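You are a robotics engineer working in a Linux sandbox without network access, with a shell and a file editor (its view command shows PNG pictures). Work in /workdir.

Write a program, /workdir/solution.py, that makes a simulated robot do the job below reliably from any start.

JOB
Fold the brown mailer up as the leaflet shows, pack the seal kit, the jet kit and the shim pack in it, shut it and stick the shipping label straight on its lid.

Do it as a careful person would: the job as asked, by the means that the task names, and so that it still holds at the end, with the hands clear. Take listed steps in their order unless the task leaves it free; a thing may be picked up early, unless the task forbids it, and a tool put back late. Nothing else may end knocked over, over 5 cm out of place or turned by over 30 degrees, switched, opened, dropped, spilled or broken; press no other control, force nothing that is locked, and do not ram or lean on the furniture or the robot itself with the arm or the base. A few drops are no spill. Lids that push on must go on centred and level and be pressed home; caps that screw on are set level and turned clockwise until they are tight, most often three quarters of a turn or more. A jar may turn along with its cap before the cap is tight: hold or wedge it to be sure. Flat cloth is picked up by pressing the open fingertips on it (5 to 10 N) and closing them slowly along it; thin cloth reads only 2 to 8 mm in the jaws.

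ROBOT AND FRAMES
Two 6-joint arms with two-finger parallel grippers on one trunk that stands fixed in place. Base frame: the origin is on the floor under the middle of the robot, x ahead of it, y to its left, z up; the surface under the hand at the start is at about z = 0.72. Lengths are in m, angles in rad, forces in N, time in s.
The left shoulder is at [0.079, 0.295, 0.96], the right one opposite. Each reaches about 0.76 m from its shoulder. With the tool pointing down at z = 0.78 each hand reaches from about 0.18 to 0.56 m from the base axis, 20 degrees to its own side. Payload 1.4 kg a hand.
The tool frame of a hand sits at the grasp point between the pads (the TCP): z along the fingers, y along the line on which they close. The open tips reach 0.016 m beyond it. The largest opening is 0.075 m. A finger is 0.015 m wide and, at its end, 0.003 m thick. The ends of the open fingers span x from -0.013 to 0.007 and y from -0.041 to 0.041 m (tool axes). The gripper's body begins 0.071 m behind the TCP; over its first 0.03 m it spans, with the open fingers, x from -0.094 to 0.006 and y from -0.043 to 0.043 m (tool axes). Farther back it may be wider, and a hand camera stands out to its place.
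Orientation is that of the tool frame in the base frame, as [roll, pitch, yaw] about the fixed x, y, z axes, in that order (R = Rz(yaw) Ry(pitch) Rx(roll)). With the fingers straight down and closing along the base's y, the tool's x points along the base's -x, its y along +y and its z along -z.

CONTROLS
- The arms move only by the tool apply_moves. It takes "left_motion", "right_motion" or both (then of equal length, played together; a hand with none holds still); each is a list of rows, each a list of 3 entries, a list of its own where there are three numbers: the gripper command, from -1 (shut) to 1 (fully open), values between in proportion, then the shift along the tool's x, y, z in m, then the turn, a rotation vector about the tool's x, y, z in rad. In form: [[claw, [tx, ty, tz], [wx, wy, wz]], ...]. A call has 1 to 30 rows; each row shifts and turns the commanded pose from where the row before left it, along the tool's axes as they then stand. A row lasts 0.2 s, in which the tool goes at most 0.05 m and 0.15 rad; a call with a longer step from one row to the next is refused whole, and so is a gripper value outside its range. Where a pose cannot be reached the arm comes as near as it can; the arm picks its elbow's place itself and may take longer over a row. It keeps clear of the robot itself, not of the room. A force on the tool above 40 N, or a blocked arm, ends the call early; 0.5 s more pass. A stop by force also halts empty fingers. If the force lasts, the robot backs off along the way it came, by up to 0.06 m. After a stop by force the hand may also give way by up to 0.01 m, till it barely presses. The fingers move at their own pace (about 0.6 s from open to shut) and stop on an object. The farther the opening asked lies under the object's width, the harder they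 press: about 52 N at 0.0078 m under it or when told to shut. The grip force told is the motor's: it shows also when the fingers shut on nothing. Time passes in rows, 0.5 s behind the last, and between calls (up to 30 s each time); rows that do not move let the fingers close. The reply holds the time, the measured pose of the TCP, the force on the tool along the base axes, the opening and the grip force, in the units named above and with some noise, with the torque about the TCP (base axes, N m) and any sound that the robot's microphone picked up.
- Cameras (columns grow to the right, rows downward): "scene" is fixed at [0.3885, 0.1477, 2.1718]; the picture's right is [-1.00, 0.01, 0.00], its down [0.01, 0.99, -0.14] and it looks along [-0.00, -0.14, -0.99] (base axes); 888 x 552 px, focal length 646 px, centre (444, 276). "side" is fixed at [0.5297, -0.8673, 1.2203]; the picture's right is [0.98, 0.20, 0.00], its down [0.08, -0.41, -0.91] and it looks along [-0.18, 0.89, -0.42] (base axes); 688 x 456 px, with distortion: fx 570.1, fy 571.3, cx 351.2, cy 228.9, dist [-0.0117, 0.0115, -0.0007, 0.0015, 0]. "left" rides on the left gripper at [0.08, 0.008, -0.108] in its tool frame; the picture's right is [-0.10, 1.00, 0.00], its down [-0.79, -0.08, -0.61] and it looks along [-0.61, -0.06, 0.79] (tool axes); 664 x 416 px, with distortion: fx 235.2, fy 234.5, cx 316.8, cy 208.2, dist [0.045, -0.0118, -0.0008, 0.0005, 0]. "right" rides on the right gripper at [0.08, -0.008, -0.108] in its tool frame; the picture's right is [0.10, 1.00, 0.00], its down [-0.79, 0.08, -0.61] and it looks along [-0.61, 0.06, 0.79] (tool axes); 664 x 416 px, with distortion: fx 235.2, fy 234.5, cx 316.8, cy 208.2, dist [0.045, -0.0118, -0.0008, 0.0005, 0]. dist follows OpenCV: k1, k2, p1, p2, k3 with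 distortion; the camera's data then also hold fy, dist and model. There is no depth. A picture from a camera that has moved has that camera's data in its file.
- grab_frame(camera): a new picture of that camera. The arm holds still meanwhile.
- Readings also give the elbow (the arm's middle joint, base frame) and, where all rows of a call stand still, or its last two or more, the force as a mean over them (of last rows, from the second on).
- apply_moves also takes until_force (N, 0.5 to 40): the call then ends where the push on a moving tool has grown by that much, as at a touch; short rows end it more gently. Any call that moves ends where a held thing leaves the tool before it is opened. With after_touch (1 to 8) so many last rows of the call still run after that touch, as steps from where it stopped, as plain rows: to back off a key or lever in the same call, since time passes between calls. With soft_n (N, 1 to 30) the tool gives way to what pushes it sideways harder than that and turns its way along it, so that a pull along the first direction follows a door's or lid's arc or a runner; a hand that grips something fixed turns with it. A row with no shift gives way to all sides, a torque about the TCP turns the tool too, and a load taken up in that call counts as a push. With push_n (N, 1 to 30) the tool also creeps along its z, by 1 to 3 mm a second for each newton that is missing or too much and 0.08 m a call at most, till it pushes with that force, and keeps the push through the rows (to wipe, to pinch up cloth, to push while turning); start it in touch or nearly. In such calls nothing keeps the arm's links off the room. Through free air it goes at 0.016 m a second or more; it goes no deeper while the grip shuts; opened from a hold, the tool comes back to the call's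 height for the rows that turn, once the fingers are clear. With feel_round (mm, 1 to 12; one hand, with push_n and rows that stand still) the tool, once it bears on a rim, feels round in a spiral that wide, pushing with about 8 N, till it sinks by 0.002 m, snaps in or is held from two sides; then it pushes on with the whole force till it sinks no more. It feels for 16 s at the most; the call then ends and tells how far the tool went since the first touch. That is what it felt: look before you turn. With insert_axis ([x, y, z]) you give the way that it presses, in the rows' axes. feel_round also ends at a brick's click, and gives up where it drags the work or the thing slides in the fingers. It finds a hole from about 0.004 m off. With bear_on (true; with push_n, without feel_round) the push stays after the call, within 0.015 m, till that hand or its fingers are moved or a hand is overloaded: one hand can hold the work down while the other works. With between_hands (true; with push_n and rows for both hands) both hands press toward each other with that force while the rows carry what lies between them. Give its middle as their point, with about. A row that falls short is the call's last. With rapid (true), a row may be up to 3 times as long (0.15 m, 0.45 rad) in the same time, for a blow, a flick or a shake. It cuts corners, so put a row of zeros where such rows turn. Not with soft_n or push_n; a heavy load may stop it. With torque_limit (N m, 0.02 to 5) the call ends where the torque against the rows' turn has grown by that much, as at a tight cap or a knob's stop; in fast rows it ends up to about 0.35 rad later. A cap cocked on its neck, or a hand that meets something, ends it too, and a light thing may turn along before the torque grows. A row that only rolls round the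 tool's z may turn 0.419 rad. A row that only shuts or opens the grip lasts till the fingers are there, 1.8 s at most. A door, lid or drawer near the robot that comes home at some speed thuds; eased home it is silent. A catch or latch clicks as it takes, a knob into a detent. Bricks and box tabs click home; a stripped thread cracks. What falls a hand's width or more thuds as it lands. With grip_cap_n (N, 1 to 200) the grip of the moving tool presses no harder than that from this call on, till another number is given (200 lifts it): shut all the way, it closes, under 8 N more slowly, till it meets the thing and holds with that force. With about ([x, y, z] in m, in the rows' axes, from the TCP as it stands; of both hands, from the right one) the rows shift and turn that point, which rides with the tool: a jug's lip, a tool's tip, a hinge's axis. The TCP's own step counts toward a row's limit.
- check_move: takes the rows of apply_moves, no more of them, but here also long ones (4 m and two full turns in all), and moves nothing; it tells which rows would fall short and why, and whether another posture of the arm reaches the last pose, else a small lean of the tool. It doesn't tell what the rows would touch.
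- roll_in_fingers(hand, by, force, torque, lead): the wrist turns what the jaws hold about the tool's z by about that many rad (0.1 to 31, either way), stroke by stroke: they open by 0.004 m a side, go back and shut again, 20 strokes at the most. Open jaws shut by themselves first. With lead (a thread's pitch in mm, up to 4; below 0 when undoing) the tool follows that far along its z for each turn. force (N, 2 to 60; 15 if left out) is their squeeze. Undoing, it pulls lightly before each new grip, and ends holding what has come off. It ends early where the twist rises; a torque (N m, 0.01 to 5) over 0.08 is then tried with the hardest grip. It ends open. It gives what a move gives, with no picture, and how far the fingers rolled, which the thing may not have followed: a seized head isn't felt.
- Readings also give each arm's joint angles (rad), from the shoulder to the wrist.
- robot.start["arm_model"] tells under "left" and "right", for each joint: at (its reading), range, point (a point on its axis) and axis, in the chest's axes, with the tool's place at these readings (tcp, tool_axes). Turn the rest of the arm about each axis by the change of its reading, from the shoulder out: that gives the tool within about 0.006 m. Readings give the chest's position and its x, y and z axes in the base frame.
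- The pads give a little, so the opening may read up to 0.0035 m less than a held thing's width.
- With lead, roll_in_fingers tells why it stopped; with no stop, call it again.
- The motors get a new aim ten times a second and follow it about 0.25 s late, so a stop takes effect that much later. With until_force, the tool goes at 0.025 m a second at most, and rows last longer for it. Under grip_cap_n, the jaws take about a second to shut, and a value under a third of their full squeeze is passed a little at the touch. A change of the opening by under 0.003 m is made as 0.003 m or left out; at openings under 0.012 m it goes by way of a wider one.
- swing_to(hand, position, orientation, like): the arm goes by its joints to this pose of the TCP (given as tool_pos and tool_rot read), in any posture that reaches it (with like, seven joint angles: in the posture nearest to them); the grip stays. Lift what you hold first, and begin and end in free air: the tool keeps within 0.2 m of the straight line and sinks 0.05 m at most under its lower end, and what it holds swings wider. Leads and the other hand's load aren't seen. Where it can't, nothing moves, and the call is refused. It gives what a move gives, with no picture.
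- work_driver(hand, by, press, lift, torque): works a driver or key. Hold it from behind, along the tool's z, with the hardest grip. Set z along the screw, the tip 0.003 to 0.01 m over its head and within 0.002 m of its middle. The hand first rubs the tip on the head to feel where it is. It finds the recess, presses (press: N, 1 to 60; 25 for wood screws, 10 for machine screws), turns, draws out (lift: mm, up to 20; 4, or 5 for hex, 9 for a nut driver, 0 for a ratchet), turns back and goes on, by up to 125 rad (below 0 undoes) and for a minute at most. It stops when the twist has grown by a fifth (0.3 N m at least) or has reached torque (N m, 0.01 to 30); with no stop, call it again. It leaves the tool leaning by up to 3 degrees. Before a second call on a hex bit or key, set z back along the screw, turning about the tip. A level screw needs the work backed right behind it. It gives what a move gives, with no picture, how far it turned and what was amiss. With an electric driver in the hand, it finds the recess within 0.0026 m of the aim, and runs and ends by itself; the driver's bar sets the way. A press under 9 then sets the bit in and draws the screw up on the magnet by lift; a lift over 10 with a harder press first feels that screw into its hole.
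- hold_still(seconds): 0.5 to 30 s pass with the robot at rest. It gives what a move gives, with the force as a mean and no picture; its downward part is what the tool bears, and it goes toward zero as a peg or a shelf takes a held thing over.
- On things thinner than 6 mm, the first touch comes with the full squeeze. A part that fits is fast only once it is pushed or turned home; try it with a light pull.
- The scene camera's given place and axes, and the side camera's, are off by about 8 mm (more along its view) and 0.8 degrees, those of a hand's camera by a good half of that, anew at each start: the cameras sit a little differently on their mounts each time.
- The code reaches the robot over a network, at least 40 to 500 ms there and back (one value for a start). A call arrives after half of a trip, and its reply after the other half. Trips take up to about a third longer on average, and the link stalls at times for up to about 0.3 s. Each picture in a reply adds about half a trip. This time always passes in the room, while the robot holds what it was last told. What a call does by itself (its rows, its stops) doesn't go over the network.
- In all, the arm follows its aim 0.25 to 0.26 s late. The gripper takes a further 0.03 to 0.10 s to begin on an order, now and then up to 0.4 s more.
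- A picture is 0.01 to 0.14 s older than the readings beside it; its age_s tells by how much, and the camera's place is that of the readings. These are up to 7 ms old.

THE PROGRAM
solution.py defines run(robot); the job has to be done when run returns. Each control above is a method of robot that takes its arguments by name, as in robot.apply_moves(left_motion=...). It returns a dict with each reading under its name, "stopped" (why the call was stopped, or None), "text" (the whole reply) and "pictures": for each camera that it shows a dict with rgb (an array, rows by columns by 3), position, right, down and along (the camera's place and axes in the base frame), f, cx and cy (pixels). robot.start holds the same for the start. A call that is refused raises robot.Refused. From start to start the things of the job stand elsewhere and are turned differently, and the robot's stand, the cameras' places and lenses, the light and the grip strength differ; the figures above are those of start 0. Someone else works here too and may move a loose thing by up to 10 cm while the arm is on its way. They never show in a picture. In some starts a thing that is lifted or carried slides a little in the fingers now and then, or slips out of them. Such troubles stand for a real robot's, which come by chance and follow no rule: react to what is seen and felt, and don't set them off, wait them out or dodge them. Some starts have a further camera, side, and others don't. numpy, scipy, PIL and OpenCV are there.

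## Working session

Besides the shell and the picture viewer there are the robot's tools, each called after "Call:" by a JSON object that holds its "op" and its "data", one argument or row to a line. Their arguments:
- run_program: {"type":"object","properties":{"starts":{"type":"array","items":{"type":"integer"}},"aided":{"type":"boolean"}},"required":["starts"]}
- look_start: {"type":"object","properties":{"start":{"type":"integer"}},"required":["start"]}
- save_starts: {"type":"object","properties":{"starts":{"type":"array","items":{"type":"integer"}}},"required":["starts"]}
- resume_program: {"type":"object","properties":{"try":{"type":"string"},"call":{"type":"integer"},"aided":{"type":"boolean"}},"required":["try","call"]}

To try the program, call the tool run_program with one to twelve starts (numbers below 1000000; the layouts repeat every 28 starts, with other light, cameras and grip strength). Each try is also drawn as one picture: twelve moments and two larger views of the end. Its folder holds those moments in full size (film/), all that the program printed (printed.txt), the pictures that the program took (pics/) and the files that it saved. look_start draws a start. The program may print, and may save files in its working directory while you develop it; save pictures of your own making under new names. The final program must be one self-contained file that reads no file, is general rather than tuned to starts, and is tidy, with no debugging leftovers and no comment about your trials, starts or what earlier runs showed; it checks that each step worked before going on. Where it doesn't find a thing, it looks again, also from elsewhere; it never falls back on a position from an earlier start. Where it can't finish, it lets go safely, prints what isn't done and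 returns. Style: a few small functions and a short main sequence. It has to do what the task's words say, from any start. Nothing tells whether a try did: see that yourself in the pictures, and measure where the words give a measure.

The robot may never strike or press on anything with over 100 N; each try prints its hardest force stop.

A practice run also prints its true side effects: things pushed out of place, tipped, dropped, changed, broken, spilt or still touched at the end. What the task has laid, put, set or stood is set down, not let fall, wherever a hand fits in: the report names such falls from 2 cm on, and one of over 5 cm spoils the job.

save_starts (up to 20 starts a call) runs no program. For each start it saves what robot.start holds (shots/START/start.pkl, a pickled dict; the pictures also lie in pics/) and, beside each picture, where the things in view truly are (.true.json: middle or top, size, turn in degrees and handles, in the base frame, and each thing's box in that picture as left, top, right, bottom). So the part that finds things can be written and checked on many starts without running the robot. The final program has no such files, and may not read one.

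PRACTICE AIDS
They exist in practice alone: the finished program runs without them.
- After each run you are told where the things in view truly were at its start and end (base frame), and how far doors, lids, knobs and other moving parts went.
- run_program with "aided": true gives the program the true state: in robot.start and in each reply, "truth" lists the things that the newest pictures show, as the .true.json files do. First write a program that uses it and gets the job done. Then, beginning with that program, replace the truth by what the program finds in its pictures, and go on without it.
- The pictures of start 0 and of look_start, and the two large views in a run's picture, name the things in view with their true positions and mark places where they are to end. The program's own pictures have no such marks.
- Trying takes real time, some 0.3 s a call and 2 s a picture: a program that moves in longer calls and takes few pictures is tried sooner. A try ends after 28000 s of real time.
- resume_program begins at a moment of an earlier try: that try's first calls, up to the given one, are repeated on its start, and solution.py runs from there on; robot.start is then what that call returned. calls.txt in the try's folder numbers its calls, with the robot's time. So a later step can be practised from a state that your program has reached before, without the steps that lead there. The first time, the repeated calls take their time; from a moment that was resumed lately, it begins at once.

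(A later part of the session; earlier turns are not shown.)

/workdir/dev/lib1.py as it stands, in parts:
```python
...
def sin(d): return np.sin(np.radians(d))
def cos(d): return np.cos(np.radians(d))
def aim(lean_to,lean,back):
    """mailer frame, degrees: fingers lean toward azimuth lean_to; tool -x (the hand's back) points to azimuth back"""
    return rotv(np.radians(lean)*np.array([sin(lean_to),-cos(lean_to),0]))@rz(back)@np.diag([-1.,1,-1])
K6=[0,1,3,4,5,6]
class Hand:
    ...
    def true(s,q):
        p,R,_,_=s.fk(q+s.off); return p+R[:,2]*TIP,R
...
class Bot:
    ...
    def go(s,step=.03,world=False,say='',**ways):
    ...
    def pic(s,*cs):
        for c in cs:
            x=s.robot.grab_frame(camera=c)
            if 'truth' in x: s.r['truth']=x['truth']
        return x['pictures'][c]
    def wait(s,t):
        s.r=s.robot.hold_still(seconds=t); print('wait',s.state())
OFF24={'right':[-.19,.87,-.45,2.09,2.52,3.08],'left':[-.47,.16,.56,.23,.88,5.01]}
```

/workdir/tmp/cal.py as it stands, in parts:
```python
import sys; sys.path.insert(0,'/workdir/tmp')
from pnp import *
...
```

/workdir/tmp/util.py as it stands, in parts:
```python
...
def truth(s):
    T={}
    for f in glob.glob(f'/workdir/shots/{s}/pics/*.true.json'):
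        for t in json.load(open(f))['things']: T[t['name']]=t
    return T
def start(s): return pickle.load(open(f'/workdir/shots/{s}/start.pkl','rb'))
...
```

```bash
cd /workdir; ls; ls runs; cat dev/lib1.py
```

```text
dev
pics
runs
shots
solution.py
start0
tmp
003_start14
004_start14
005_start24
006_start24
007_start24
008_start24
009_start24
010_start24
011_start24
012_start24
import numpy as np, cv2, pickle
from scipy.spatial.transform import Rotation as Rot
np.set_printoptions(linewidth=200,suppress=True,precision=4)
TABLE=0.72
TIP=0.016
def rotv(v):
    v=np.asarray(v,float); a=np.linalg.norm(v)
    if a<1e-12: return np.eye(3)
    k=v/a; K=np.array([[0,-k[2],k[1]],[k[2],0,-k[0]],[-k[1],k[0],0]])
    return np.eye(3)+np.sin(a)*K+(1-np.cos(a))*K@K
def logr(R): return Rot.from_matrix(R).as_rotvec()
def rz(d): return rotv([0,0,np.radians(d)])
def sin(d): return np.sin(np.radians(d))
def cos(d): return np.cos(np.radians(d))
def aim(lean_to,lean,back):
    """mailer frame, degrees: fingers lean toward azimuth lean_to; tool -x (the hand's back) points to azimuth back"""
    return rotv(np.radians(lean)*np.array([sin(lean_to),-cos(lean_to),0]))@rz(back)@np.diag([-1.,1,-1])
K6=[0,1,3,4,5,6]
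class Hand:
    def __init__(s,start,h,off):
        m=start['arm_model'][h]; c=np.array(start['chest position']); s.name=h
        s.at=np.array(m['at'])[K6]; s.rng=np.array(m['range'])[K6]; s.pt=np.array(m['point'])[K6]+c; s.ax=np.array(m['axis'])[K6]
        s.ax/=np.linalg.norm(s.ax,axis=1)[:,None]
        s.tcp=np.array(m['tcp'])+c; s.R=np.array(m['tool_axes']).T; s.R=Rot.from_matrix(s.R).as_matrix(); s.off=np.radians(off)
        s.q=np.array(start[h+'_joint angles'])[K6]; s.grip=1 if start[h+'_grip_width']>.07 else -1
    def fk(s,q):
        R=np.eye(3); t=np.zeros(3); P=[];A=[]
        for i in range(6):
            P.append(R@s.pt[i]+t); A.append(R@s.ax[i])
            Ri=rotv(s.ax[i]*(q[i]-s.at[i])); t=t+R@(s.pt[i]-Ri@s.pt[i]); R=R@Ri
        return R@s.tcp+t,R@s.R,np.array(P),np.array(A)
    def true(s,q):
        p,R,_,_=s.fk(q+s.off); return p+R[:,2]*TIP,R
    def ik(s,p,R,q):
        p=p-R[:,2]*TIP; q=np.array(q)
        for _ in range(60):
            p0,R0,P,A=s.fk(q+s.off); e=np.r_[p-p0,0.3*logr(R@R0.T)]
            if np.linalg.norm(e)<2e-5: break
            J=np.vstack([np.cross(A,p0-P).T,0.3*A.T])
            d=J.T@np.linalg.solve(J@J.T+1e-4*np.eye(6),e); d*=min(1,0.4/np.abs(d).max())
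            q=np.clip(q+d,s.rng[:,0]+.03,s.rng[:,1]-.03)
        return q,np.linalg.norm(e)
    def plan(s,way,step,turn=.12):
        q=s.q; p,R=s.true(q); out=[]; g=s.grip
        for w in way:
            p1,R1=w[0],w[1]; g1=w[2] if len(w)>2 else g
            v=logr(R.T@R1); n=int(max(1,np.ceil(np.linalg.norm(p1-p)/step),np.ceil(np.linalg.norm(v)/turn)))
            for i in range(1,n+1):
                q,e=s.ik(p+(p1-p)*i/n,R@rotv(v*i/n),q)
                if e>1e-3: raise RuntimeError(f'{s.name} cannot reach {p+(p1-p)*i/n} {e} {q}')
                out.append((q,g1))
            p,R,g=p1,R1,g1
        return out
    def rows(s,plan):
        out=[]; p,R=s.fk(s.q)[:2]
        for q,g in plan:
            p1,R1=s.fk(q)[:2]; out.append([float(g),(R.T@(p1-p)).tolist(),logr(R.T@R1).tolist()]); p,R=p1,R1
        s.q,s.grip=plan[-1]
        return out
SHORT={'front wall':'F','back wall':'B','lid':'LID','lid tuck':'TK'}
class Bot:
    def __init__(s,robot,off):
        s.robot=robot; s.r=robot.start
        st=robot.start if 'arm_model' in robot.start else None
        s.H={h:Hand(st,h,off[h]) for h in('left','right')}
        s.locate()
    def locate(s):
        t=[t for t in s.r['truth'] if t['name']=='brown mailer'][0]
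        s.o=np.array([*t['centre'][:2],TABLE]); s.M=rz(t['yaw'])
    def W(s,w): return (s.o+s.M@np.array(w[0],float),s.M@w[1])+tuple(w[2:])
    def tip(s,h):
        p,R=s.H[h].true(np.array(s.r[h+'_joint angles'])[K6]); return s.M.T@(p-s.o)
    def go(s,step=.03,world=False,say='',**ways):
        opts={k:ways.pop(k) for k in list(ways) if k not in('left','right')}
        plans={h:s.H[h].plan([w if world else s.W(w) for w in way],step) for h,way in ways.items()}
        n=max(map(len,plans.values()))
        plans={h:[p[min(len(p)-1,int(i*len(p)/n))] if len(p)<n and False else p[min(i,len(p)-1)] for i in range(n)] for h,p in plans.items()}
        for i in range(0,n,30):
            rows={h+'_motion':s.H[h].rows(p[i:i+30]) for h,p in plans.items()}
            t=s.robot.check_move(**rows)['text']
            if 'short' in t: raise RuntimeError(t)
            s.r=s.robot.apply_moves(**rows,**opts)
            if s.r['stopped']: print('STOP',s.r['stopped']); break
        for h in ways:
            c=s.M.T@(s.H[h].true(s.H[h].q)[0]-s.o); t=s.tip(h)
            print(say,h[0],np.round(t*1000).astype(int),'err',np.round((t-c)*1000,1),'F',np.round(s.M.T@s.r[h+'_force']).astype(int),end=' ')
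        print(s.state(), s.sound())
    def sound(s):
        return ' '.join(l for l in s.r['text'].split('\n') if 'sound' in l or 'hear' in l or 'click' in l or 'short' in l)
    def state(s):
        o=[]
        for t in s.r.get('truth',[]):
            n=t['name']
            if n=='brown mailer':
                d=s.M.T@(np.array(t['centre'])-s.o); o.append(f"M{np.round(d*1000).astype(int)},{t['yaw']:.0f},{t['tilt']}")
            elif 'now' in t and abs(t['now'])>.9:
                n=n[13:]; o.append(SHORT.get(n,''.join(w[0] for w in n.split()))+f"={t['now']:.0f}")
        return ' '.join(o)
    def pic(s,*cs):
        for c in cs:
            x=s.robot.grab_frame(camera=c)
            if 'truth' in x: s.r['truth']=x['truth']
        return x['pictures'][c]
    def wait(s,t):
        s.r=s.robot.hold_still(seconds=t); print('wait',s.state())
OFF24={'right':[-.19,.87,-.45,2.09,2.52,3.08],'left':[-.47,.16,.56,.23,.88,5.01]}
```

```bash
cd /workdir; diff <(cat dev/lib1.py) solution.py; cat tmp/util.py; ls tmp; ls runs/012*; ls shots/24 shots/24/pics
```

```text
106a107,135
> def run(robot):
>     b=Bot(robot,OFF24); go=b.go
>     RH=aim(170,30,170)
>     go(right=[((.085,0.0,.15),RH,1),((.085,0.0,.02),RH,1)],left=[((-.2,.09,.12),aim(0,20,70),1)])
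>     go(right=[((.085,0.0,-.018),RH,1)],step=.01)
>     b.pic('scene')
>     R=aim(0,10,90); y=R[:,1]*np.sign(R[0,1]); off=y*.0375
>     v=.09
>     P=lambda u,z:(np.array([u,v,z])+off,R,1)
>     A=lambda a,r:P(-.1-r*cos(a),r*sin(a))
>     edge=-.158
>     go(left=[P(edge-.012,.06),P(edge-.012,.01)],say='pre')
>     go(left=[P(edge-.012,-.006),P(edge+.014,-.006),P(edge+.014,-.003)],step=.003,say='push')
>     for a in(15,30,45,60):
>         go(left=[A(a,.046)],step=.002,say=a)
>     b.pic('left')
>     go(left=[A(60,.09)],step=.02,say='off'); b.wait(5); b.pic('left')
>     ang=lambda n:[t['now'] for t in b.r['truth'] if t['name']=='brown mailer '+n][0]
>     go(left=[P(-.175,.08),P(-.175,.003)])
>     for amax in(90,110,130,150):
>         a0=ang('left back ear')
>         way=[P(-.175,.003)] if amax==90 else []
>         if a0<25: way+=[P(-.15,.003)]
>         way+=[A(a,.04) for a in np.arange(max(a0-15,5),min(amax,90)+1,10)]
>         if amax>90: way+=[P(-.1+.036*np.tan(np.radians(amax-90)),.036)]
>         go(left=way,step=.008,say=amax)
>         go(left=[P(-.13,.036),P(-.15,.02)],step=.02,say='off'); b.wait(5)
>     b.wait(20)
>     b.pic('left')
import cv2, numpy as np, json, glob, pickle
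def truth(s):
    T={}
    for f in glob.glob(f'/workdir/shots/{s}/pics/*.true.json'):
        for t in json.load(open(f))['things']: T[t['name']]=t
    return T
def start(s): return pickle.load(open(f'/workdir/shots/{s}/start.pkl','rb'))
def project(p,P):
    P=np.asarray(P,float); d=P-np.asarray(p['position'])
    z=d@np.asarray(p['along']); x=d@np.asarray(p['right'])/z; y=d@np.asarray(p['down'])/z
    if 'dist' in p:
        k1,k2,p1,p2,k3=p['dist']; r=x*x+y*y; g=1+k1*r+k2*r*r+k3*r**3
        x,y=x*g+2*p1*x*y+p2*(r+2*x*x), y*g+p1*(r+2*y*y)+2*p2*x*y
    return np.stack([p['cx']+p['f']*x,p['cy']+p.get('fy',p['f'])*y],-1)
def ortho(p,o,ex,ey,us,vs):
    U,V=np.meshgrid(us,vs)
    P=np.asarray(o)+U[...,None]*np.asarray(ex)+V[...,None]*np.asarray(ey)
    m=project(p,P).astype(np.float32)
    return cv2.remap(p['rgb'],m[...,0],m[...,1],cv2.INTER_CUBIC)
a.png
a.py
cal.py
kin.py
m0.png
m1.png
mont.py
pnp.pkl
pnp.py
tile.py
util.py
calls.txt
film
film.png
pics
printed.txt
solution.py
shots/24:
pics
start.pkl

shots/24/pics:
000_left.json
000_left.png
000_left.true.json
000_right.json
000_right.png
000_right.true.json
000_scene.json
000_scene.png
000_scene.true.json
000_side.json
000_side.png
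000_side.true.json
```

View /workdir/runs/012_start24/film.png

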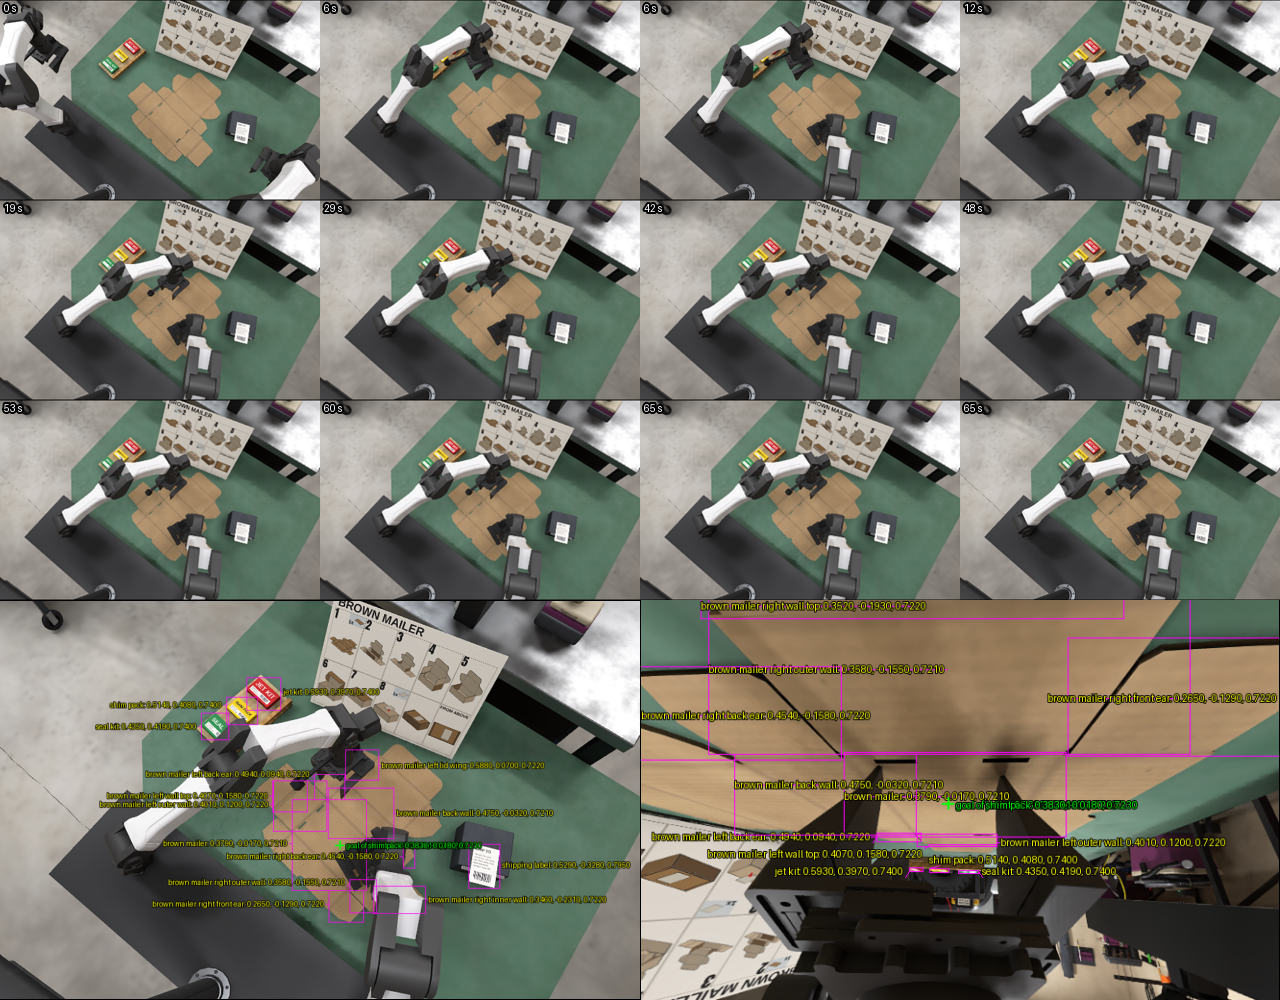

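```bash
cd /workdir; cat runs/012_start24/printed.txt; ls runs/012_start24/pics runs/012_start24/film; python3 -c "
import json
d=json.load(open('shots/24/pics/000_scene.true.json'))
for t in d['things']: print(t)
print([k for k in d])
"
```

```text
 r [85  1 22] err [-0.1  0.8  1.7] F [ 1 -2  2]  l [-201   91  122] err [-1.1  1.1  2.3] F [0 7 0] M[0 0 1],-99,0 
 r [84  1  2] err [-1.1  1.3 20.1] F [ 6 -7 20] M[0 1 1],-99,0 
pre l [-131   92   21] err [1.7 1.9 5. ] F [1 5 0] M[-1  1  1],-99,0 
push l [-120   89    4] err [-12.9  -1.3   0. ] F [-1  1  0] M[-1  1  1],-99,0 
15 l [-120   89   10] err [-12.1  -1.2  -8.6] F [-1  1 -1] M[-1  1  1],-99,0 lbe=6 
30 l [-107   89   24] err [-4.5 -1.3 -5.4] F [-1 -1 -1] M[-1  1  1],-99,0 
45 l [-100   89   35] err [-4.2 -1.  -4.1] F [ 1 10 -1] M[-1  1  1],-99,0 
60 l [-90  90  43] err [-4.2 -0.4 -3.1] F [ 0 -2  0] M[-1  2  1],-99,0 
off l [-109   87   79] err [-1.2 -2.5 -5.7] F [-1 -1 -1] M[-1  2  1],-99,0 
wait M[-1  2  1],-99,0
 l [-137   89   12] err [ 1.1 -1.2  2.6] F [-1 -8  2] M[-1  2  1],-99,0 
90 l [-68  91  49] err [-1.4  0.6  2.5] F [-3 -7  0] M[-1  2  1],-99,0 
off l [-114   87   22] err [-0.7 -3.2 -4.3] F [ 2  4 -1] M[-1  2  1],-99,0 
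wait M[-1  2  1],-99,0
110 l [-50  91  45] err [-0.2  0.8  2.2] F [-3 -6  0] M[-1  2  1],-99,0 
off l [-114   87   22] err [-0.7 -3.5 -4.5] F [-2 -8  0] M[-1  2  1],-99,0 
wait M[-1  2  1],-99,0
130 l [-33  89  44] err [-0.6 -0.9  1.8] F [ -4 -10   0] M[-1  2  1],-99,0 
off l [-115   88   23] err [-1.7 -1.7 -3.4] F [ 2  6 -1] M[-2  2  1],-99,0 
wait M[-2  2  1],-99,0
Traceback (most recent call last):
  File "solution.py", line 132, in run
    go(left=way,step=.008,say=amax)
    ~~^^^^^^^^^^^^^^^^^^^^^^^^^^^^^
  File "solution.py", line 75, in go
    plans={h:s.H[h].plan([w if world else s.W(w) for w in way],step) for h,way in ways.items()}
             ~~~~~~~~~~~^^^^^^^^^^^^^^^^^^^^^^^^^^^^^^^^^^^^^^^^^^^^
  File "solution.py", line 50, in plan
    if e>1e-3: raise RuntimeError(f'{s.name} cannot reach {p+(p1-p)*i/n} {e} {q}')
               ^^^^^^^^^^^^^^^^^^^^^^^^^^^^^^^^^^^^^^^^^^^^^^^^^^^^^^^^^^^^^^^^^^^
RuntimeError: left cannot reach [ 0.4694 -0.0107  0.7638] 0.0014406957789182965 [0.5671 1.4573 0.2305 1.3652 1.3949 0.3205]
runs/012_start24/film:
00_0s.png
01_6s.png
02_6s.png
03_12s.png
04_19s.png
05_29s.png
06_42s.png
07_48s.png
08_53s.png
09_60s.png
10_65s.png
11_65s.png

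runs/012_start24/pics:
000_left.json
000_left.png
000_right.json
000_right.png
000_scene.json
000_scene.png
000_side.json
000_side.png
006_scene.json
006_scene.png
021_left.json
021_left.png
026_left.json
026_left.png
{'name': 'brown mailer', 'centre': [0.377, -0.019, 0.721], 'size': [0.206, 0.123, 0.003], 'yaw': -99.0, 'tilt': 0, 'foot_top_z': [0.72, 0.723], 'box': [405, 276, 533, 403]}
{'name': 'seal kit', 'centre': [0.435, 0.419, 0.74], 'size': [0.09, 0.052, 0.016], 'yaw': -98.0, 'tilt': 0, 'foot_top_z': [0.732, 0.748], 'box': [279, 155, 331, 205]}
{'name': 'brown mailer inside', 'top': [0.381, -0.02, 0.723], 'size': [0.162, 0.096], 'yaw': -99.0}
{'name': 'jet kit', 'centre': [0.593, 0.397, 0.74], 'size': [0.085, 0.05, 0.016], 'yaw': -98.0, 'tilt': 0, 'foot_top_z': [0.732, 0.748], 'box': [342, 106, 389, 151]}
{'name': 'shim pack', 'centre': [0.514, 0.408, 0.74], 'size': [0.075, 0.045, 0.016], 'yaw': -98.0, 'tilt': 0, 'foot_top_z': [0.732, 0.748], 'box': [314, 133, 357, 175]}
{'name': 'shipping label', 'centre': [0.529, -0.328, 0.795], 'size': [0.06, 0.09, 0.0], 'yaw': -68.0, 'tilt': 0, 'foot_top_z': [0.794, 0.796], 'box': [650, 337, 693, 398]}
{'name': 'label feeder', 'centre': [0.564, -0.314, 0.757], 'size': [0.12, 0.118, 0.075], 'yaw': -68.0, 'tilt': 0, 'foot_top_z': [0.72, 0.795], 'box': [624, 305, 713, 388]}
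{'name': 'brown mailer right inner wall', 'centre': [0.344, -0.233, 0.721], 'handles': [[0.34, -0.26, 0.721]], 'moves': 'turns', 'axis': [-0.99, 0.15, 0.0], 'pivot': [0.35, -0.198, 0.721], 'now': 0.0, 'shut_open': [90.0, 0.0], 'box': [519, 387, 592, 463]}
{'name': 'brown mailer right wall top', 'centre': [0.35, -0.195, 0.721], 'moves': 'turns', 'axis': [-0.99, 0.15, 0.0], 'pivot': [0.351, -0.192, 0.721], 'now': 0.0, 'shut_open': [90.0, 0.0], 'box': [516, 384, 564, 434]}
{'name': 'brown mailer right outer wall', 'centre': [0.356, -0.157, 0.721], 'moves': 'turns', 'axis': [-0.99, 0.15, 0.0], 'pivot': [0.362, -0.121, 0.721], 'now': 0.0, 'shut_open': [90.0, 0.0], 'box': [486, 355, 563, 433]}
{'name': 'brown mailer right back ear', 'centre': [0.452, -0.16, 0.721], 'handles': [[0.445, -0.181, 0.721]], 'moves': 'turns', 'axis': [-0.99, 0.15, 0.0], 'pivot': [0.459, -0.133, 0.721], 'now': 0.0, 'shut_open': [90.0, 0.0], 'box': [533, 327, 575, 373]}
{'name': 'brown mailer right lid wing', 'centre': [0.55, -0.166, 0.721], 'handles': [[0.557, -0.195, 0.721]], 'moves': 'turns', 'axis': [-0.99, 0.15, 0.0], 'pivot': [0.552, -0.139, 0.721], 'now': 0.0, 'shut_open': [90.0, 0.0], 'box': [556, 283, 613, 330]}
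{'name': 'brown mailer right front ear', 'centre': [0.263, -0.131, 0.721], 'handles': [[0.264, -0.153, 0.721]], 'moves': 'turns', 'axis': [-0.99, 0.15, 0.0], 'pivot': [0.265, -0.103, 0.721], 'now': -0.0, 'shut_open': [90.0, 0.0], 'box': [456, 403, 505, 447]}
{'name': 'parts order board', 'centre': [0.512, 0.398, 0.734], 'size': [0.24, 0.13, 0.028], 'yaw': 172.0, 'tilt': 0, 'foot_top_z': [0.72, 0.748], 'box': [273, 102, 406, 222]}
{'name': 'brown mailer left inner wall', 'centre': [0.41, 0.194, 0.721], 'handles': [[0.415, 0.221, 0.721]], 'moves': 'turns', 'axis': [0.99, -0.15, 0.0], 'pivot': [0.405, 0.16, 0.721], 'now': 0.0, 'shut_open': [90.0, 0.0], 'box': [355, 227, 423, 291]}
['time_s', 'things']
```

```bash
cd /workdir; ls pics | head; python3 - <<'E'
import sys; sys.path.insert(0,'tmp')
from util import *
import cv2
im=cv2.imread('runs/012_start24/film/00_0s.png'); print(im.shape)
for s in range(28):
    st=start(s)
    p=st['pictures']['side']; print(s,p['rgb'].shape,np.round(p['position'],2),round(p['f']),end=' | ')
E
```

```text
(400, 640, 3)
0 (456, 688, 3) [ 0.53 -0.87  1.22] 570 | 1 (456, 688, 3) [ 0.36 -0.82  1.23] 575 | 2 (456, 688, 3) [ 0.38 -0.93  1.16] 602 | 3 (456, 688, 3) [ 0.12 -0.78  1.15] 605 | 4 (456, 688, 3) [ 0.16 -0.81  1.2 ] 525 | 5 (456, 688, 3) [ 0.23 -0.9   1.07] 605 | 6 (456, 688, 3) [ 0.13 -0.78  1.04] 602 | 7 (456, 688, 3) [-0.11  1.22  1.29] 605 | 8 (456, 688, 3) [0.99 0.68 1.26] 529 | 9 (456, 688, 3) [ 0.19 -0.81  1.25] 540 | 10 (456, 688, 3) [0.97 0.62 1.19] 509 | 11 (456, 688, 3) [ 0.32 -0.81  1.22] 560 | 12 (456, 688, 3) [ 0.22 -0.93  1.24] 591 | 13 (456, 688, 3) [ 0.1  -0.79  1.06] 605 | 14 (456, 688, 3) [ 0.05 -0.82  1.21] 605 | 15 (456, 688, 3) [ 0.08 -0.7   1.2 ] 605 | 16 (456, 688, 3) [0.08 0.64 1.11] 605 | 17 (456, 688, 3) [ 0.93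 -0.67  1.03] 573 | 18 (456, 688, 3) [0.25 0.72 1.16] 603 | 19 (456, 688, 3) [ 0.22 -0.88  1.1 ] 586 | 20 (456, 688, 3) [ 0.42 -0.89  1.24] 508 | 21 (456, 688, 3) [-0.03  1.33  1.1 ] 605 | 22 (456, 688, 3) [ 0.1  -0.89  1.11] 605 | 23 (456, 688, 3) [ 0.11 -0.9   1.25] 518 | 24 (456, 688, 3) [-0.04 -0.79  1.07] 605 | 25 (456, 688, 3) [0.33 0.98 1.08] 605 | 26 (456, 688, 3) [0.33 0.86 1.05] 605 | 27 (456, 688, 3) [ 0.01 -0.79  1.14] 605 | 
```

View /workdir/runs/012_start24/film/00_0s.png

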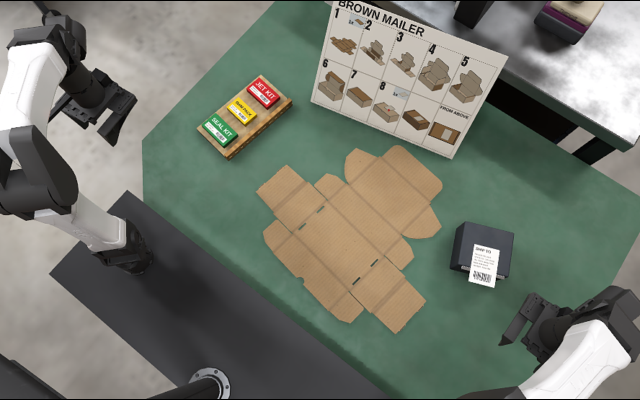

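```bash
cd /workdir; cat > dev/mock.py <<'E'
"""dry run of solution.py: kinematics only"""
import sys, runpy, numpy as np
sys.path.insert(0,'/workdir/tmp')
from util import start, truth
s=int(sys.argv[1]); g=runpy.run_path('/workdir/solution.py')
class Mock:
    class Refused(Exception): pass
    def __init__(m):
        m.start=start(s); m.start['truth']=list(truth(s).values()); m.t=0; m.n=0
    def rep(m):
        r=dict(m.start); r['stopped']=None; r['text']=''; return r
    def apply_moves(m,**k):
        n=len(k.get('left_motion') or k.get('right_motion')); m.t+=.2*n+.8; m.n+=1
        for h in('left','right'):
            for row in k.get(h+'_motion') or []:
                assert np.linalg.norm(row[1])<=.05 and np.linalg.norm(row[2])<=.15,row
        return m.rep()
    def check_move(m,**k): return m.rep()
    def grab_frame(m,camera): m.t+=1; return m.rep()
    def hold_still(m,seconds): m.t+=seconds; return m.rep()
import io,contextlib
m=Mock(); buf=io.StringIO()
try:
    with contextlib.redirect_stdout(buf): g['run'](m)
except Exception as e:
    import traceback; print(buf.getvalue()[-300:]); traceback.print_exc(limit=-3)
print('mock time',round(m.t),'calls',m.n)
E
cat dev/lib1.py > solution.py; cat >> solution.py <<'E'
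def run(robot):
    b=Bot(robot,OFF24); go=b.go
    RH=aim(170,30,170)
    go(right=[((.085,0.0,.15),RH,1),((.085,0.0,.02),RH,1)],left=[((-.2,.09,.12),aim(0,20,70),1)])
    go(right=[((.085,0.0,-.022),RH,1)],step=.01)
    v=.09
    def P(u,z,lean=20):
        R=aim(0,lean,90); y=R[:,1]*np.sign(R[0,1]); return (np.array([u,v,z])+y*.0375,R,1)
    A=lambda a,r,l=20:P(-.1-r*cos(a),r*sin(a),l)
    edge=-.158
    go(left=[P(edge-.012,.06),P(edge-.012,.01)],say='pre')
    go(left=[P(edge-.012,-.006),P(edge+.024,-.006),P(edge+.024,-.002)],step=.003,say='push')
    for a in(10,20,30,40,50,60):
        go(left=[A(a,.034+a*.00012,20-a/4)],step=.002,say=a)
    b.pic('left')
    go(left=[A(60,.09,5)],step=.02,say='off'); b.wait(1); b.wait(10); b.pic('left')
    ang=lambda n:[t['now'] for t in b.r['truth'] if t['name']=='brown mailer '+n][0]
    if ang('left back ear')>15:
        go(left=[P(-.175,.08),P(-.175,.003)])
        for u in(-.1,-.09,-.075):
            go(left=[P(-.13,.004),P(-.11,.025),P(u,.03,10)],step=.01,say=u)
            go(left=[P(-.13,.02),P(-.15,.004)],step=.02,say='off'); b.wait(3)
        b.wait(20)
    b.pic('left')
E
python3 dev/mock.py 24
```

```text
 204.8] F [1 0 0] M[0 0 1],-99,0 
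50 l [-494 -248  236] err [-405.8 -337.7  200.7] F [1 0 0] M[0 0 1],-99,0 
60 l [-494 -248  236] err [-411.1 -337.7  197.3] F [1 0 0] M[0 0 1],-99,0 
off l [-494 -248  236] err [-386.7 -337.7  155. ] F [1 0 0] M[0 0 1],-99,0 
wait M[0 0 1],-99,0
wait M[0 0 1],-99,0

mock time 36 calls 11Traceback (most recent call last):
  File "/workdir/dev/mock.py", line 24, in <module>
    with contextlib.redirect_stdout(buf): g['run'](m)
                                          ~~~~~~~~^^^
  File "/workdir/solution.py", line 124, in run
    if ang('left back ear')>15:
       ~~~^^^^^^^^^^^^^^^^^
  File "/workdir/solution.py", line 123, in <lambda>
    ang=lambda n:[t['now'] for t in b.r['truth'] if t['name']=='brown mailer '+n][0]
                 ~~~~~~~~~~~~~~~~~~~~~~~~~~~~~~~~~~~~~~~~~~~~~~~~~~~~~~~~~~~~~~~~^^^
IndexError: list index out of range
```

```bash
cd /workdir; python3 - <<'E'
s=open('dev/mock.py').read()
s=s.replace("m.t=0; m.n=0","m.t=0; m.n=0\n        m.start['truth']=[t for t in m.start['truth'] if 'now' not in t]+[{'name':'brown mailer '+n,'now':45.} for n in ['front wall','back wall','lid','lid tuck']+[a+' '+b for a in('left','right') for b in('back ear','front ear','outer wall','wall top','inner wall','lid wing')]]")
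s=s.replace("print(buf.getvalue()[-300:]); traceback.print_exc(limit=-3)","print([l[:20] for l in buf.getvalue().split('\\n')[-3:]]); print([f'{f.name}:{f.lineno}' for f in traceback.extract_tb(e.__traceback__)][1:],repr(e))")
open('dev/mock.py','w').write(s)
E
python3 dev/mock.py 24
```

```text
mock time 81 calls 18
```

Call:
{"op": "run_program", "data": {
  "starts": [24],
  "aided": true
}}

```text
start 24: the program ran to its end; ended at 36 s after 27 calls; force stops 0; side effects: post box is still touched; picture: runs/013_start24/film.png
truly, at the start (base frame, m): brown mailer middle [0.377, -0.019, 0.721], turned -99.0 degrees; seal kit middle [0.435, 0.419, 0.74], turned -98.0 degrees; brown mailer inside top [0.381, -0.02, 0.723], turned -99.0 degrees; jet kit middle [0.593, 0.397, 0.74], turned -98.0 degrees; shim pack middle [0.514, 0.408, 0.74], turned -98.0 degrees; shipping label middle [0.529, -0.328, 0.795], turned -68.0 degrees; label feeder middle [0.564, -0.314, 0.757], turned -68.0 degrees; brown mailer right inner wall middle [0.344, -0.233, 0.721], turned to 0.0 degrees (shut 90.0, open 0.0); brown mailer right wall top middle [0.35, -0.195, 0.721], turned to 0.0 degrees (shut 90.0, open 0.0); brown mailer right outer wall middle [0.356, -0.157, 0.721], turned to 0.0 degrees (shut 90.0, open 0.0); brown mailer right back ear middle [0.452, -0.16, 0.721], turned to 0.0 degrees (shut 90.0, open 0.0); brown mailer right lid wing middle [0.55, -0.166, 0.721], turned to 0.0 degrees (shut 90.0, open 0.0); brown mailer right front ear middle [0.263, -0.131, 0.721], turned to -0.0 degrees (shut 90.0, open 0.0); parts order board middle [0.512, 0.398, 0.734], turned 172.0 degrees; brown mailer left inner wall middle [0.41, 0.194,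 0.721], turned to 0.0 degrees (shut 90.0, open 0.0)
truly, at the end (base frame, m): brown mailer middle [0.379, -0.018, 0.721], turned -99.0 degrees; seal kit middle [0.435, 0.419, 0.74], turned -98.0 degrees; brown mailer inside top [0.383, -0.018, 0.723], turned -99.0 degrees; jet kit middle [0.593, 0.397, 0.74], turned -98.0 degrees; shim pack middle [0.514, 0.408, 0.74], turned -98.0 degrees; shipping label middle [0.529, -0.328, 0.795], turned -68.0 degrees; brown mailer right outer wall middle [0.357, -0.155, 0.722], turned to 0.0 degrees (shut 90.0, open 0.0); brown mailer right wall top middle [0.351, -0.193, 0.722], turned to -0.0 degrees (shut 90.0, open 0.0); brown mailer left back ear middle [0.494, 0.093, 0.727], turned to 11.1 degrees (shut 90.0, open 0.0); brown mailer right back ear middle [0.454, -0.159, 0.722], turned to 0.0 degrees (shut 90.0, open 0.0); brown mailer right front ear middle [0.265, -0.128, 0.722], turned to 0.0 degrees (shut 90.0, open 0.0); brown mailer right inner wall middle [0.345, -0.231, 0.722], turned to -0.0 degrees (shut 90.0, open 0.0); brown mailer back wall middle [0.475, -0.033, 0.721], turned to 0.0 degrees (shut 90.0, open 0.0); brown mailer left outer wall middle [0.401, 0.12, 0.722], turned to -0.0 degrees (shut 90.0, open 0.0); brown mailer front wall middle [0.284, -0.002, 0.722], turned to 0.0 degrees (shut 90.0, open 0.0); brown mailer left lid wing middle [0.588, 0.069, 0.722], turned to 0.0 degrees (shut 90.0, open 0.0)
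truly, parts that move: brown mailer right inner wall turns from 90 (shut) to 0 (open) degrees: 0 at the start, 0 to 0 on the way, -0 at the end; brown mailer right wall top turns from 90 (shut) to 0 (open) degrees: 0 at the start, 0 to 0 on the way, -0 at the end; brown mailer right outer wall turns from 90 (shut) to 0 (open) degrees: 0 at the start, 0 to 0 on the way, 0 at the end; brown mailer right back ear turns from 90 (shut) to 0 (open) degrees: 0 at the start, 0 to 0 on the way, 0 at the end; brown mailer right lid wing turns from 90 (shut) to 0 (open) degrees: 0 at the start, 0 to 0 on the way, 0 at the end; brown mailer right front ear turns from 90 (shut) to 0 (open) degrees: -0 at the start, -0 to -0 on the way, 0 at the end; brown mailer left inner wall turns from 90 (shut) to 0 (open) degrees: 0 at the start, 0 to 0 on the way, 0 at the end; brown mailer back wall turns from 90 (shut) to 0 (open) degrees: -0 at the start, -0 to -0 on the way, 0 at the end
 r [84  2 22] err [-0.5  1.8  2.1] F [0 0 3]  l [-202   91  122] err [-2.1  0.8  1.8] F [1 1 0] M[0 0 1],-99,0 
 r [84  0  2] err [-1.3  0.5 23.8] F [ 8 -7 25] M[-1  1  1],-99,0 
pre l [-134   91   27] err [0.4 1.  3.9] F [0 0 1] M[-1  1  1],-99,0 
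push l [-120   92   10] err [-21.3   1.7  -1.2] F [-5  1  1] M[-1  2  1],-99,0 
10 l [-120   92   12] err [-20.6   2.   -5. ] F [-3  1 -1] M[-1  2  1],-99,0 lbe=4 
20 l [-119   92   17] err [-20.5   2.1  -5.4] F [-2  5 -2] M[-1  2  1],-99,0 lbe=10 
30 l [-116   92   24] err [-19.9   1.6  -3.1] F [-5 -3  0] M[-1  2  1],-99,0 lbe=20 
40 l [-112   92   30] err [-19.6   2.   -1.7] F [-5 -5  1] M[-1  2  1],-99,0 lbe=28 
50 l [-93  92  37] err [-4.5  1.7  1.5] F [3 9 0] M[-1  2  1],-99,0 lbe=11 
60 l [-84  90  41] err [-0.4  0.   1.9] F [ -3 -12   1] M[-1  2  1],-99,0 lbe=11 
off l [-105   88   78] err [ 2.5 -2.  -3.5] F [-2 -7 -1] M[-1  2  1],-99,0 lbe=11 
wait M[-1  2  1],-99,0 lbe=11
wait M[-1  2  1],-99,0 lbe=11
```

```bash
cd /workdir
ls runs/*/pics | grep side | head -20; grep -n "OUT" -A8 tmp/pnp.py | head -40; cat runs/013_start24/calls.txt | head -8
```

```text
000_side.json
000_side.png
023_side.json
023_side.png
000_side.json
000_side.png
023_side.json
023_side.png
027_side.json
027_side.png
030_side.json
030_side.png
033_side.json
033_side.png
036_side.json
036_side.png
042_side.json
042_side.png
000_side.json
000_side.png
8:OUT=np.array(half+[(-u,v) for u,v in half[::-1]])
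9-def samples(poly,step=.004):
10-    P=[];N=[];I=[]
11-    for i,(a,b) in enumerate(zip(poly[:-1],poly[1:])):
12-        L=np.linalg.norm(b-a)
13-        if L<.008: continue
14-        t=(b-a)/L
15-        for s in np.arange(.003,L-.002,step): P.append(a+t*s);N.append([t[1],-t[0]]);I.append(i)
16-    return np.array(P),np.array(N),np.array(I)
17:SP,SN,SI=samples(OUT)
18-def feat(rgb):
19-    f=rgb.astype(np.float32); return f[...,0]-f[...,1], f
20-def cam(p,x):
21-    q=dict(p); R=rotv(x[3:]); q['position']=np.array(p['position'])+x[:3]
22-    for k in('right','down','along'): q[k]=R@np.array(p[k])
23-    return q
24-def edges(p,P,N,reach):
25-    a=project(p,P); b=project(p,P+N*.001); T=project(p,P+np.cross(N,[0,0,1])*.001)-a
1 0.1 s check_move
2 4.2 s apply_moves
3 4.3 s check_move
4 6.0 s apply_moves
5 6.1 s check_move
6 7.8 s apply_moves
7 8.0 s check_move
8 12.6 s apply_moves
```

View /workdir/runs/013_start24/film/06_24s.png

```text
The path /workdir/runs/013_start24/film/06_24s.png does not exist. Please provide a valid path.
```

```bash
cd /workdir; sed -n 5,8p tmp/pnp.py; cat dev/lib1.py > solution.py; cat >> solution.py <<'E'
def run(robot):
    b=Bot(robot,OFF24); go=b.go
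    c=robot.start['pictures']['side']; p=np.array(c['position'])+.42*np.array(c['along'])+[.1,0,-.05]
    d=p-c['position']; az=np.degrees(np.arctan2(d[1],d[0])); print(p,az)
    out=[]
    for back,g in((az+90,1),(az,1),(az,-1)):
        go(right=[(p,aim(0,0,back),g)],world=True); go(right=[(p,aim(0,0,back),g)],world=True)
        pic=b.pic('side'); out.append((pic,b.H['right'].true(np.array(b.r['right_joint angles'])[K6])))
    pickle.dump(out,open('grip.pkl','wb'))
E
python3 dev/mock.py 24
```

```text
np.set_printoptions(linewidth=200,suppress=True,precision=4)
half=[(0.0105,-.1325),(.100,-.1325),(.100,-.130),(.134,-.130),(.158,-.116),(.158,-.067),(.1555,-.0645),(.1555,-.0625),(.1743,-.0625),(.1743,-.0595),(.2505,-.056),(.2505,-.0455),(.2535,-.043),(.2535,-.022),(.2505,-.0195)]
half=half+[(u,-v) for u,v in half[::-1] if v>-.1301 and not(u==.1)]+[(.100,.130),(.0925,.1345),(.110,.1405),(.125,.150),(.141,.167),(.154,.187),(.154,.223),(.0925,.2435),(.0915,.2511),(.0873,.2511),(.0873,.298),(.085,.307),(.079,.3135),(.069,.316)]
OUT=np.array(half+[(-u,v) for u,v in half[::-1]])
['[ 0.2665 -0.4415  0.', '']
['run:113', 'go:75', 'plan:50'] RuntimeError('right cannot reach [ 0.2986 -0.4451  0.9221] 0.001364106369752673 [-0.3781 -0.0583  2.0488  1.1015  1.5569 -2.0295]')
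mock time 0 calls 0
```

```bash
cd /workdir; sed -i 's/for back,g in((az+90,1),(az,1),(az,-1)):/for back,g in((az+90,1),(az+180,1),(az+180,-1)):/' solution.py; python3 dev/mock.py 24; python3 - <<'E'
import sys; sys.path.insert(0,'tmp')
from util import *
m=start(24)['arm_model']['right']
print(np.round(m['range'],2).tolist()); print(np.round(m['at'],2)); print(np.round(m['point'],3).tolist()); print(np.round(m['axis'],2).tolist()); print(m['tcp'],np.round(m['tool_axes'],2).tolist())
E
```

```text
['[ 0.2665 -0.4415  0.', '']
['run:113', 'go:75', 'plan:50'] RuntimeError('right cannot reach [ 0.2986 -0.4451  0.9221] 0.001364106369752673 [-0.3781 -0.0583  2.0488  1.1015  1.5569 -2.0295]')
mock time 0 calls 0
[[-2.58, 3.02], [-1.54, 2.06], [0.0, 0.0], [0.03, 3.05], [-1.54, 1.54], [0.03, 3.11], [-2.06, 2.06]]
[-0.39  0.46  0.    1.47  1.22  1.58 -0.39]
[[0.06, -0.3, -0.041], [0.078, -0.308, 0.0], [0.078, -0.308, 0.0], [0.186, -0.352, 0.237], [0.418, -0.447, 0.209], [0.455, -0.462, 0.135], [0.418, -0.447, 0.1]]
[[0.0, 0.0, 1.0], [0.38, 0.93, 0.0], [0.0, 0.0, 0.0], [0.38, 0.93, 0.0], [0.38, 0.93, 0.0], [-0.93, 0.38, -0.0], [-0.0, -0.01, -1.0]]
[0.3732, -0.4488, -0.0307] [[-1.0, 0.0, 0.0], [0.0, 1.0, -0.01], [-0.0, -0.01, -1.0]]
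```

```bash
cd /workdir; sed -i 's/for back,g in((az+90,1),(az+180,1),(az+180,-1)):/for back,g in((az-90,1),(az,1),(az,-1)):/' solution.py; python3 dev/mock.py 24; rm -f grip.pkl
```

```text
mock time 13 calls 6
```

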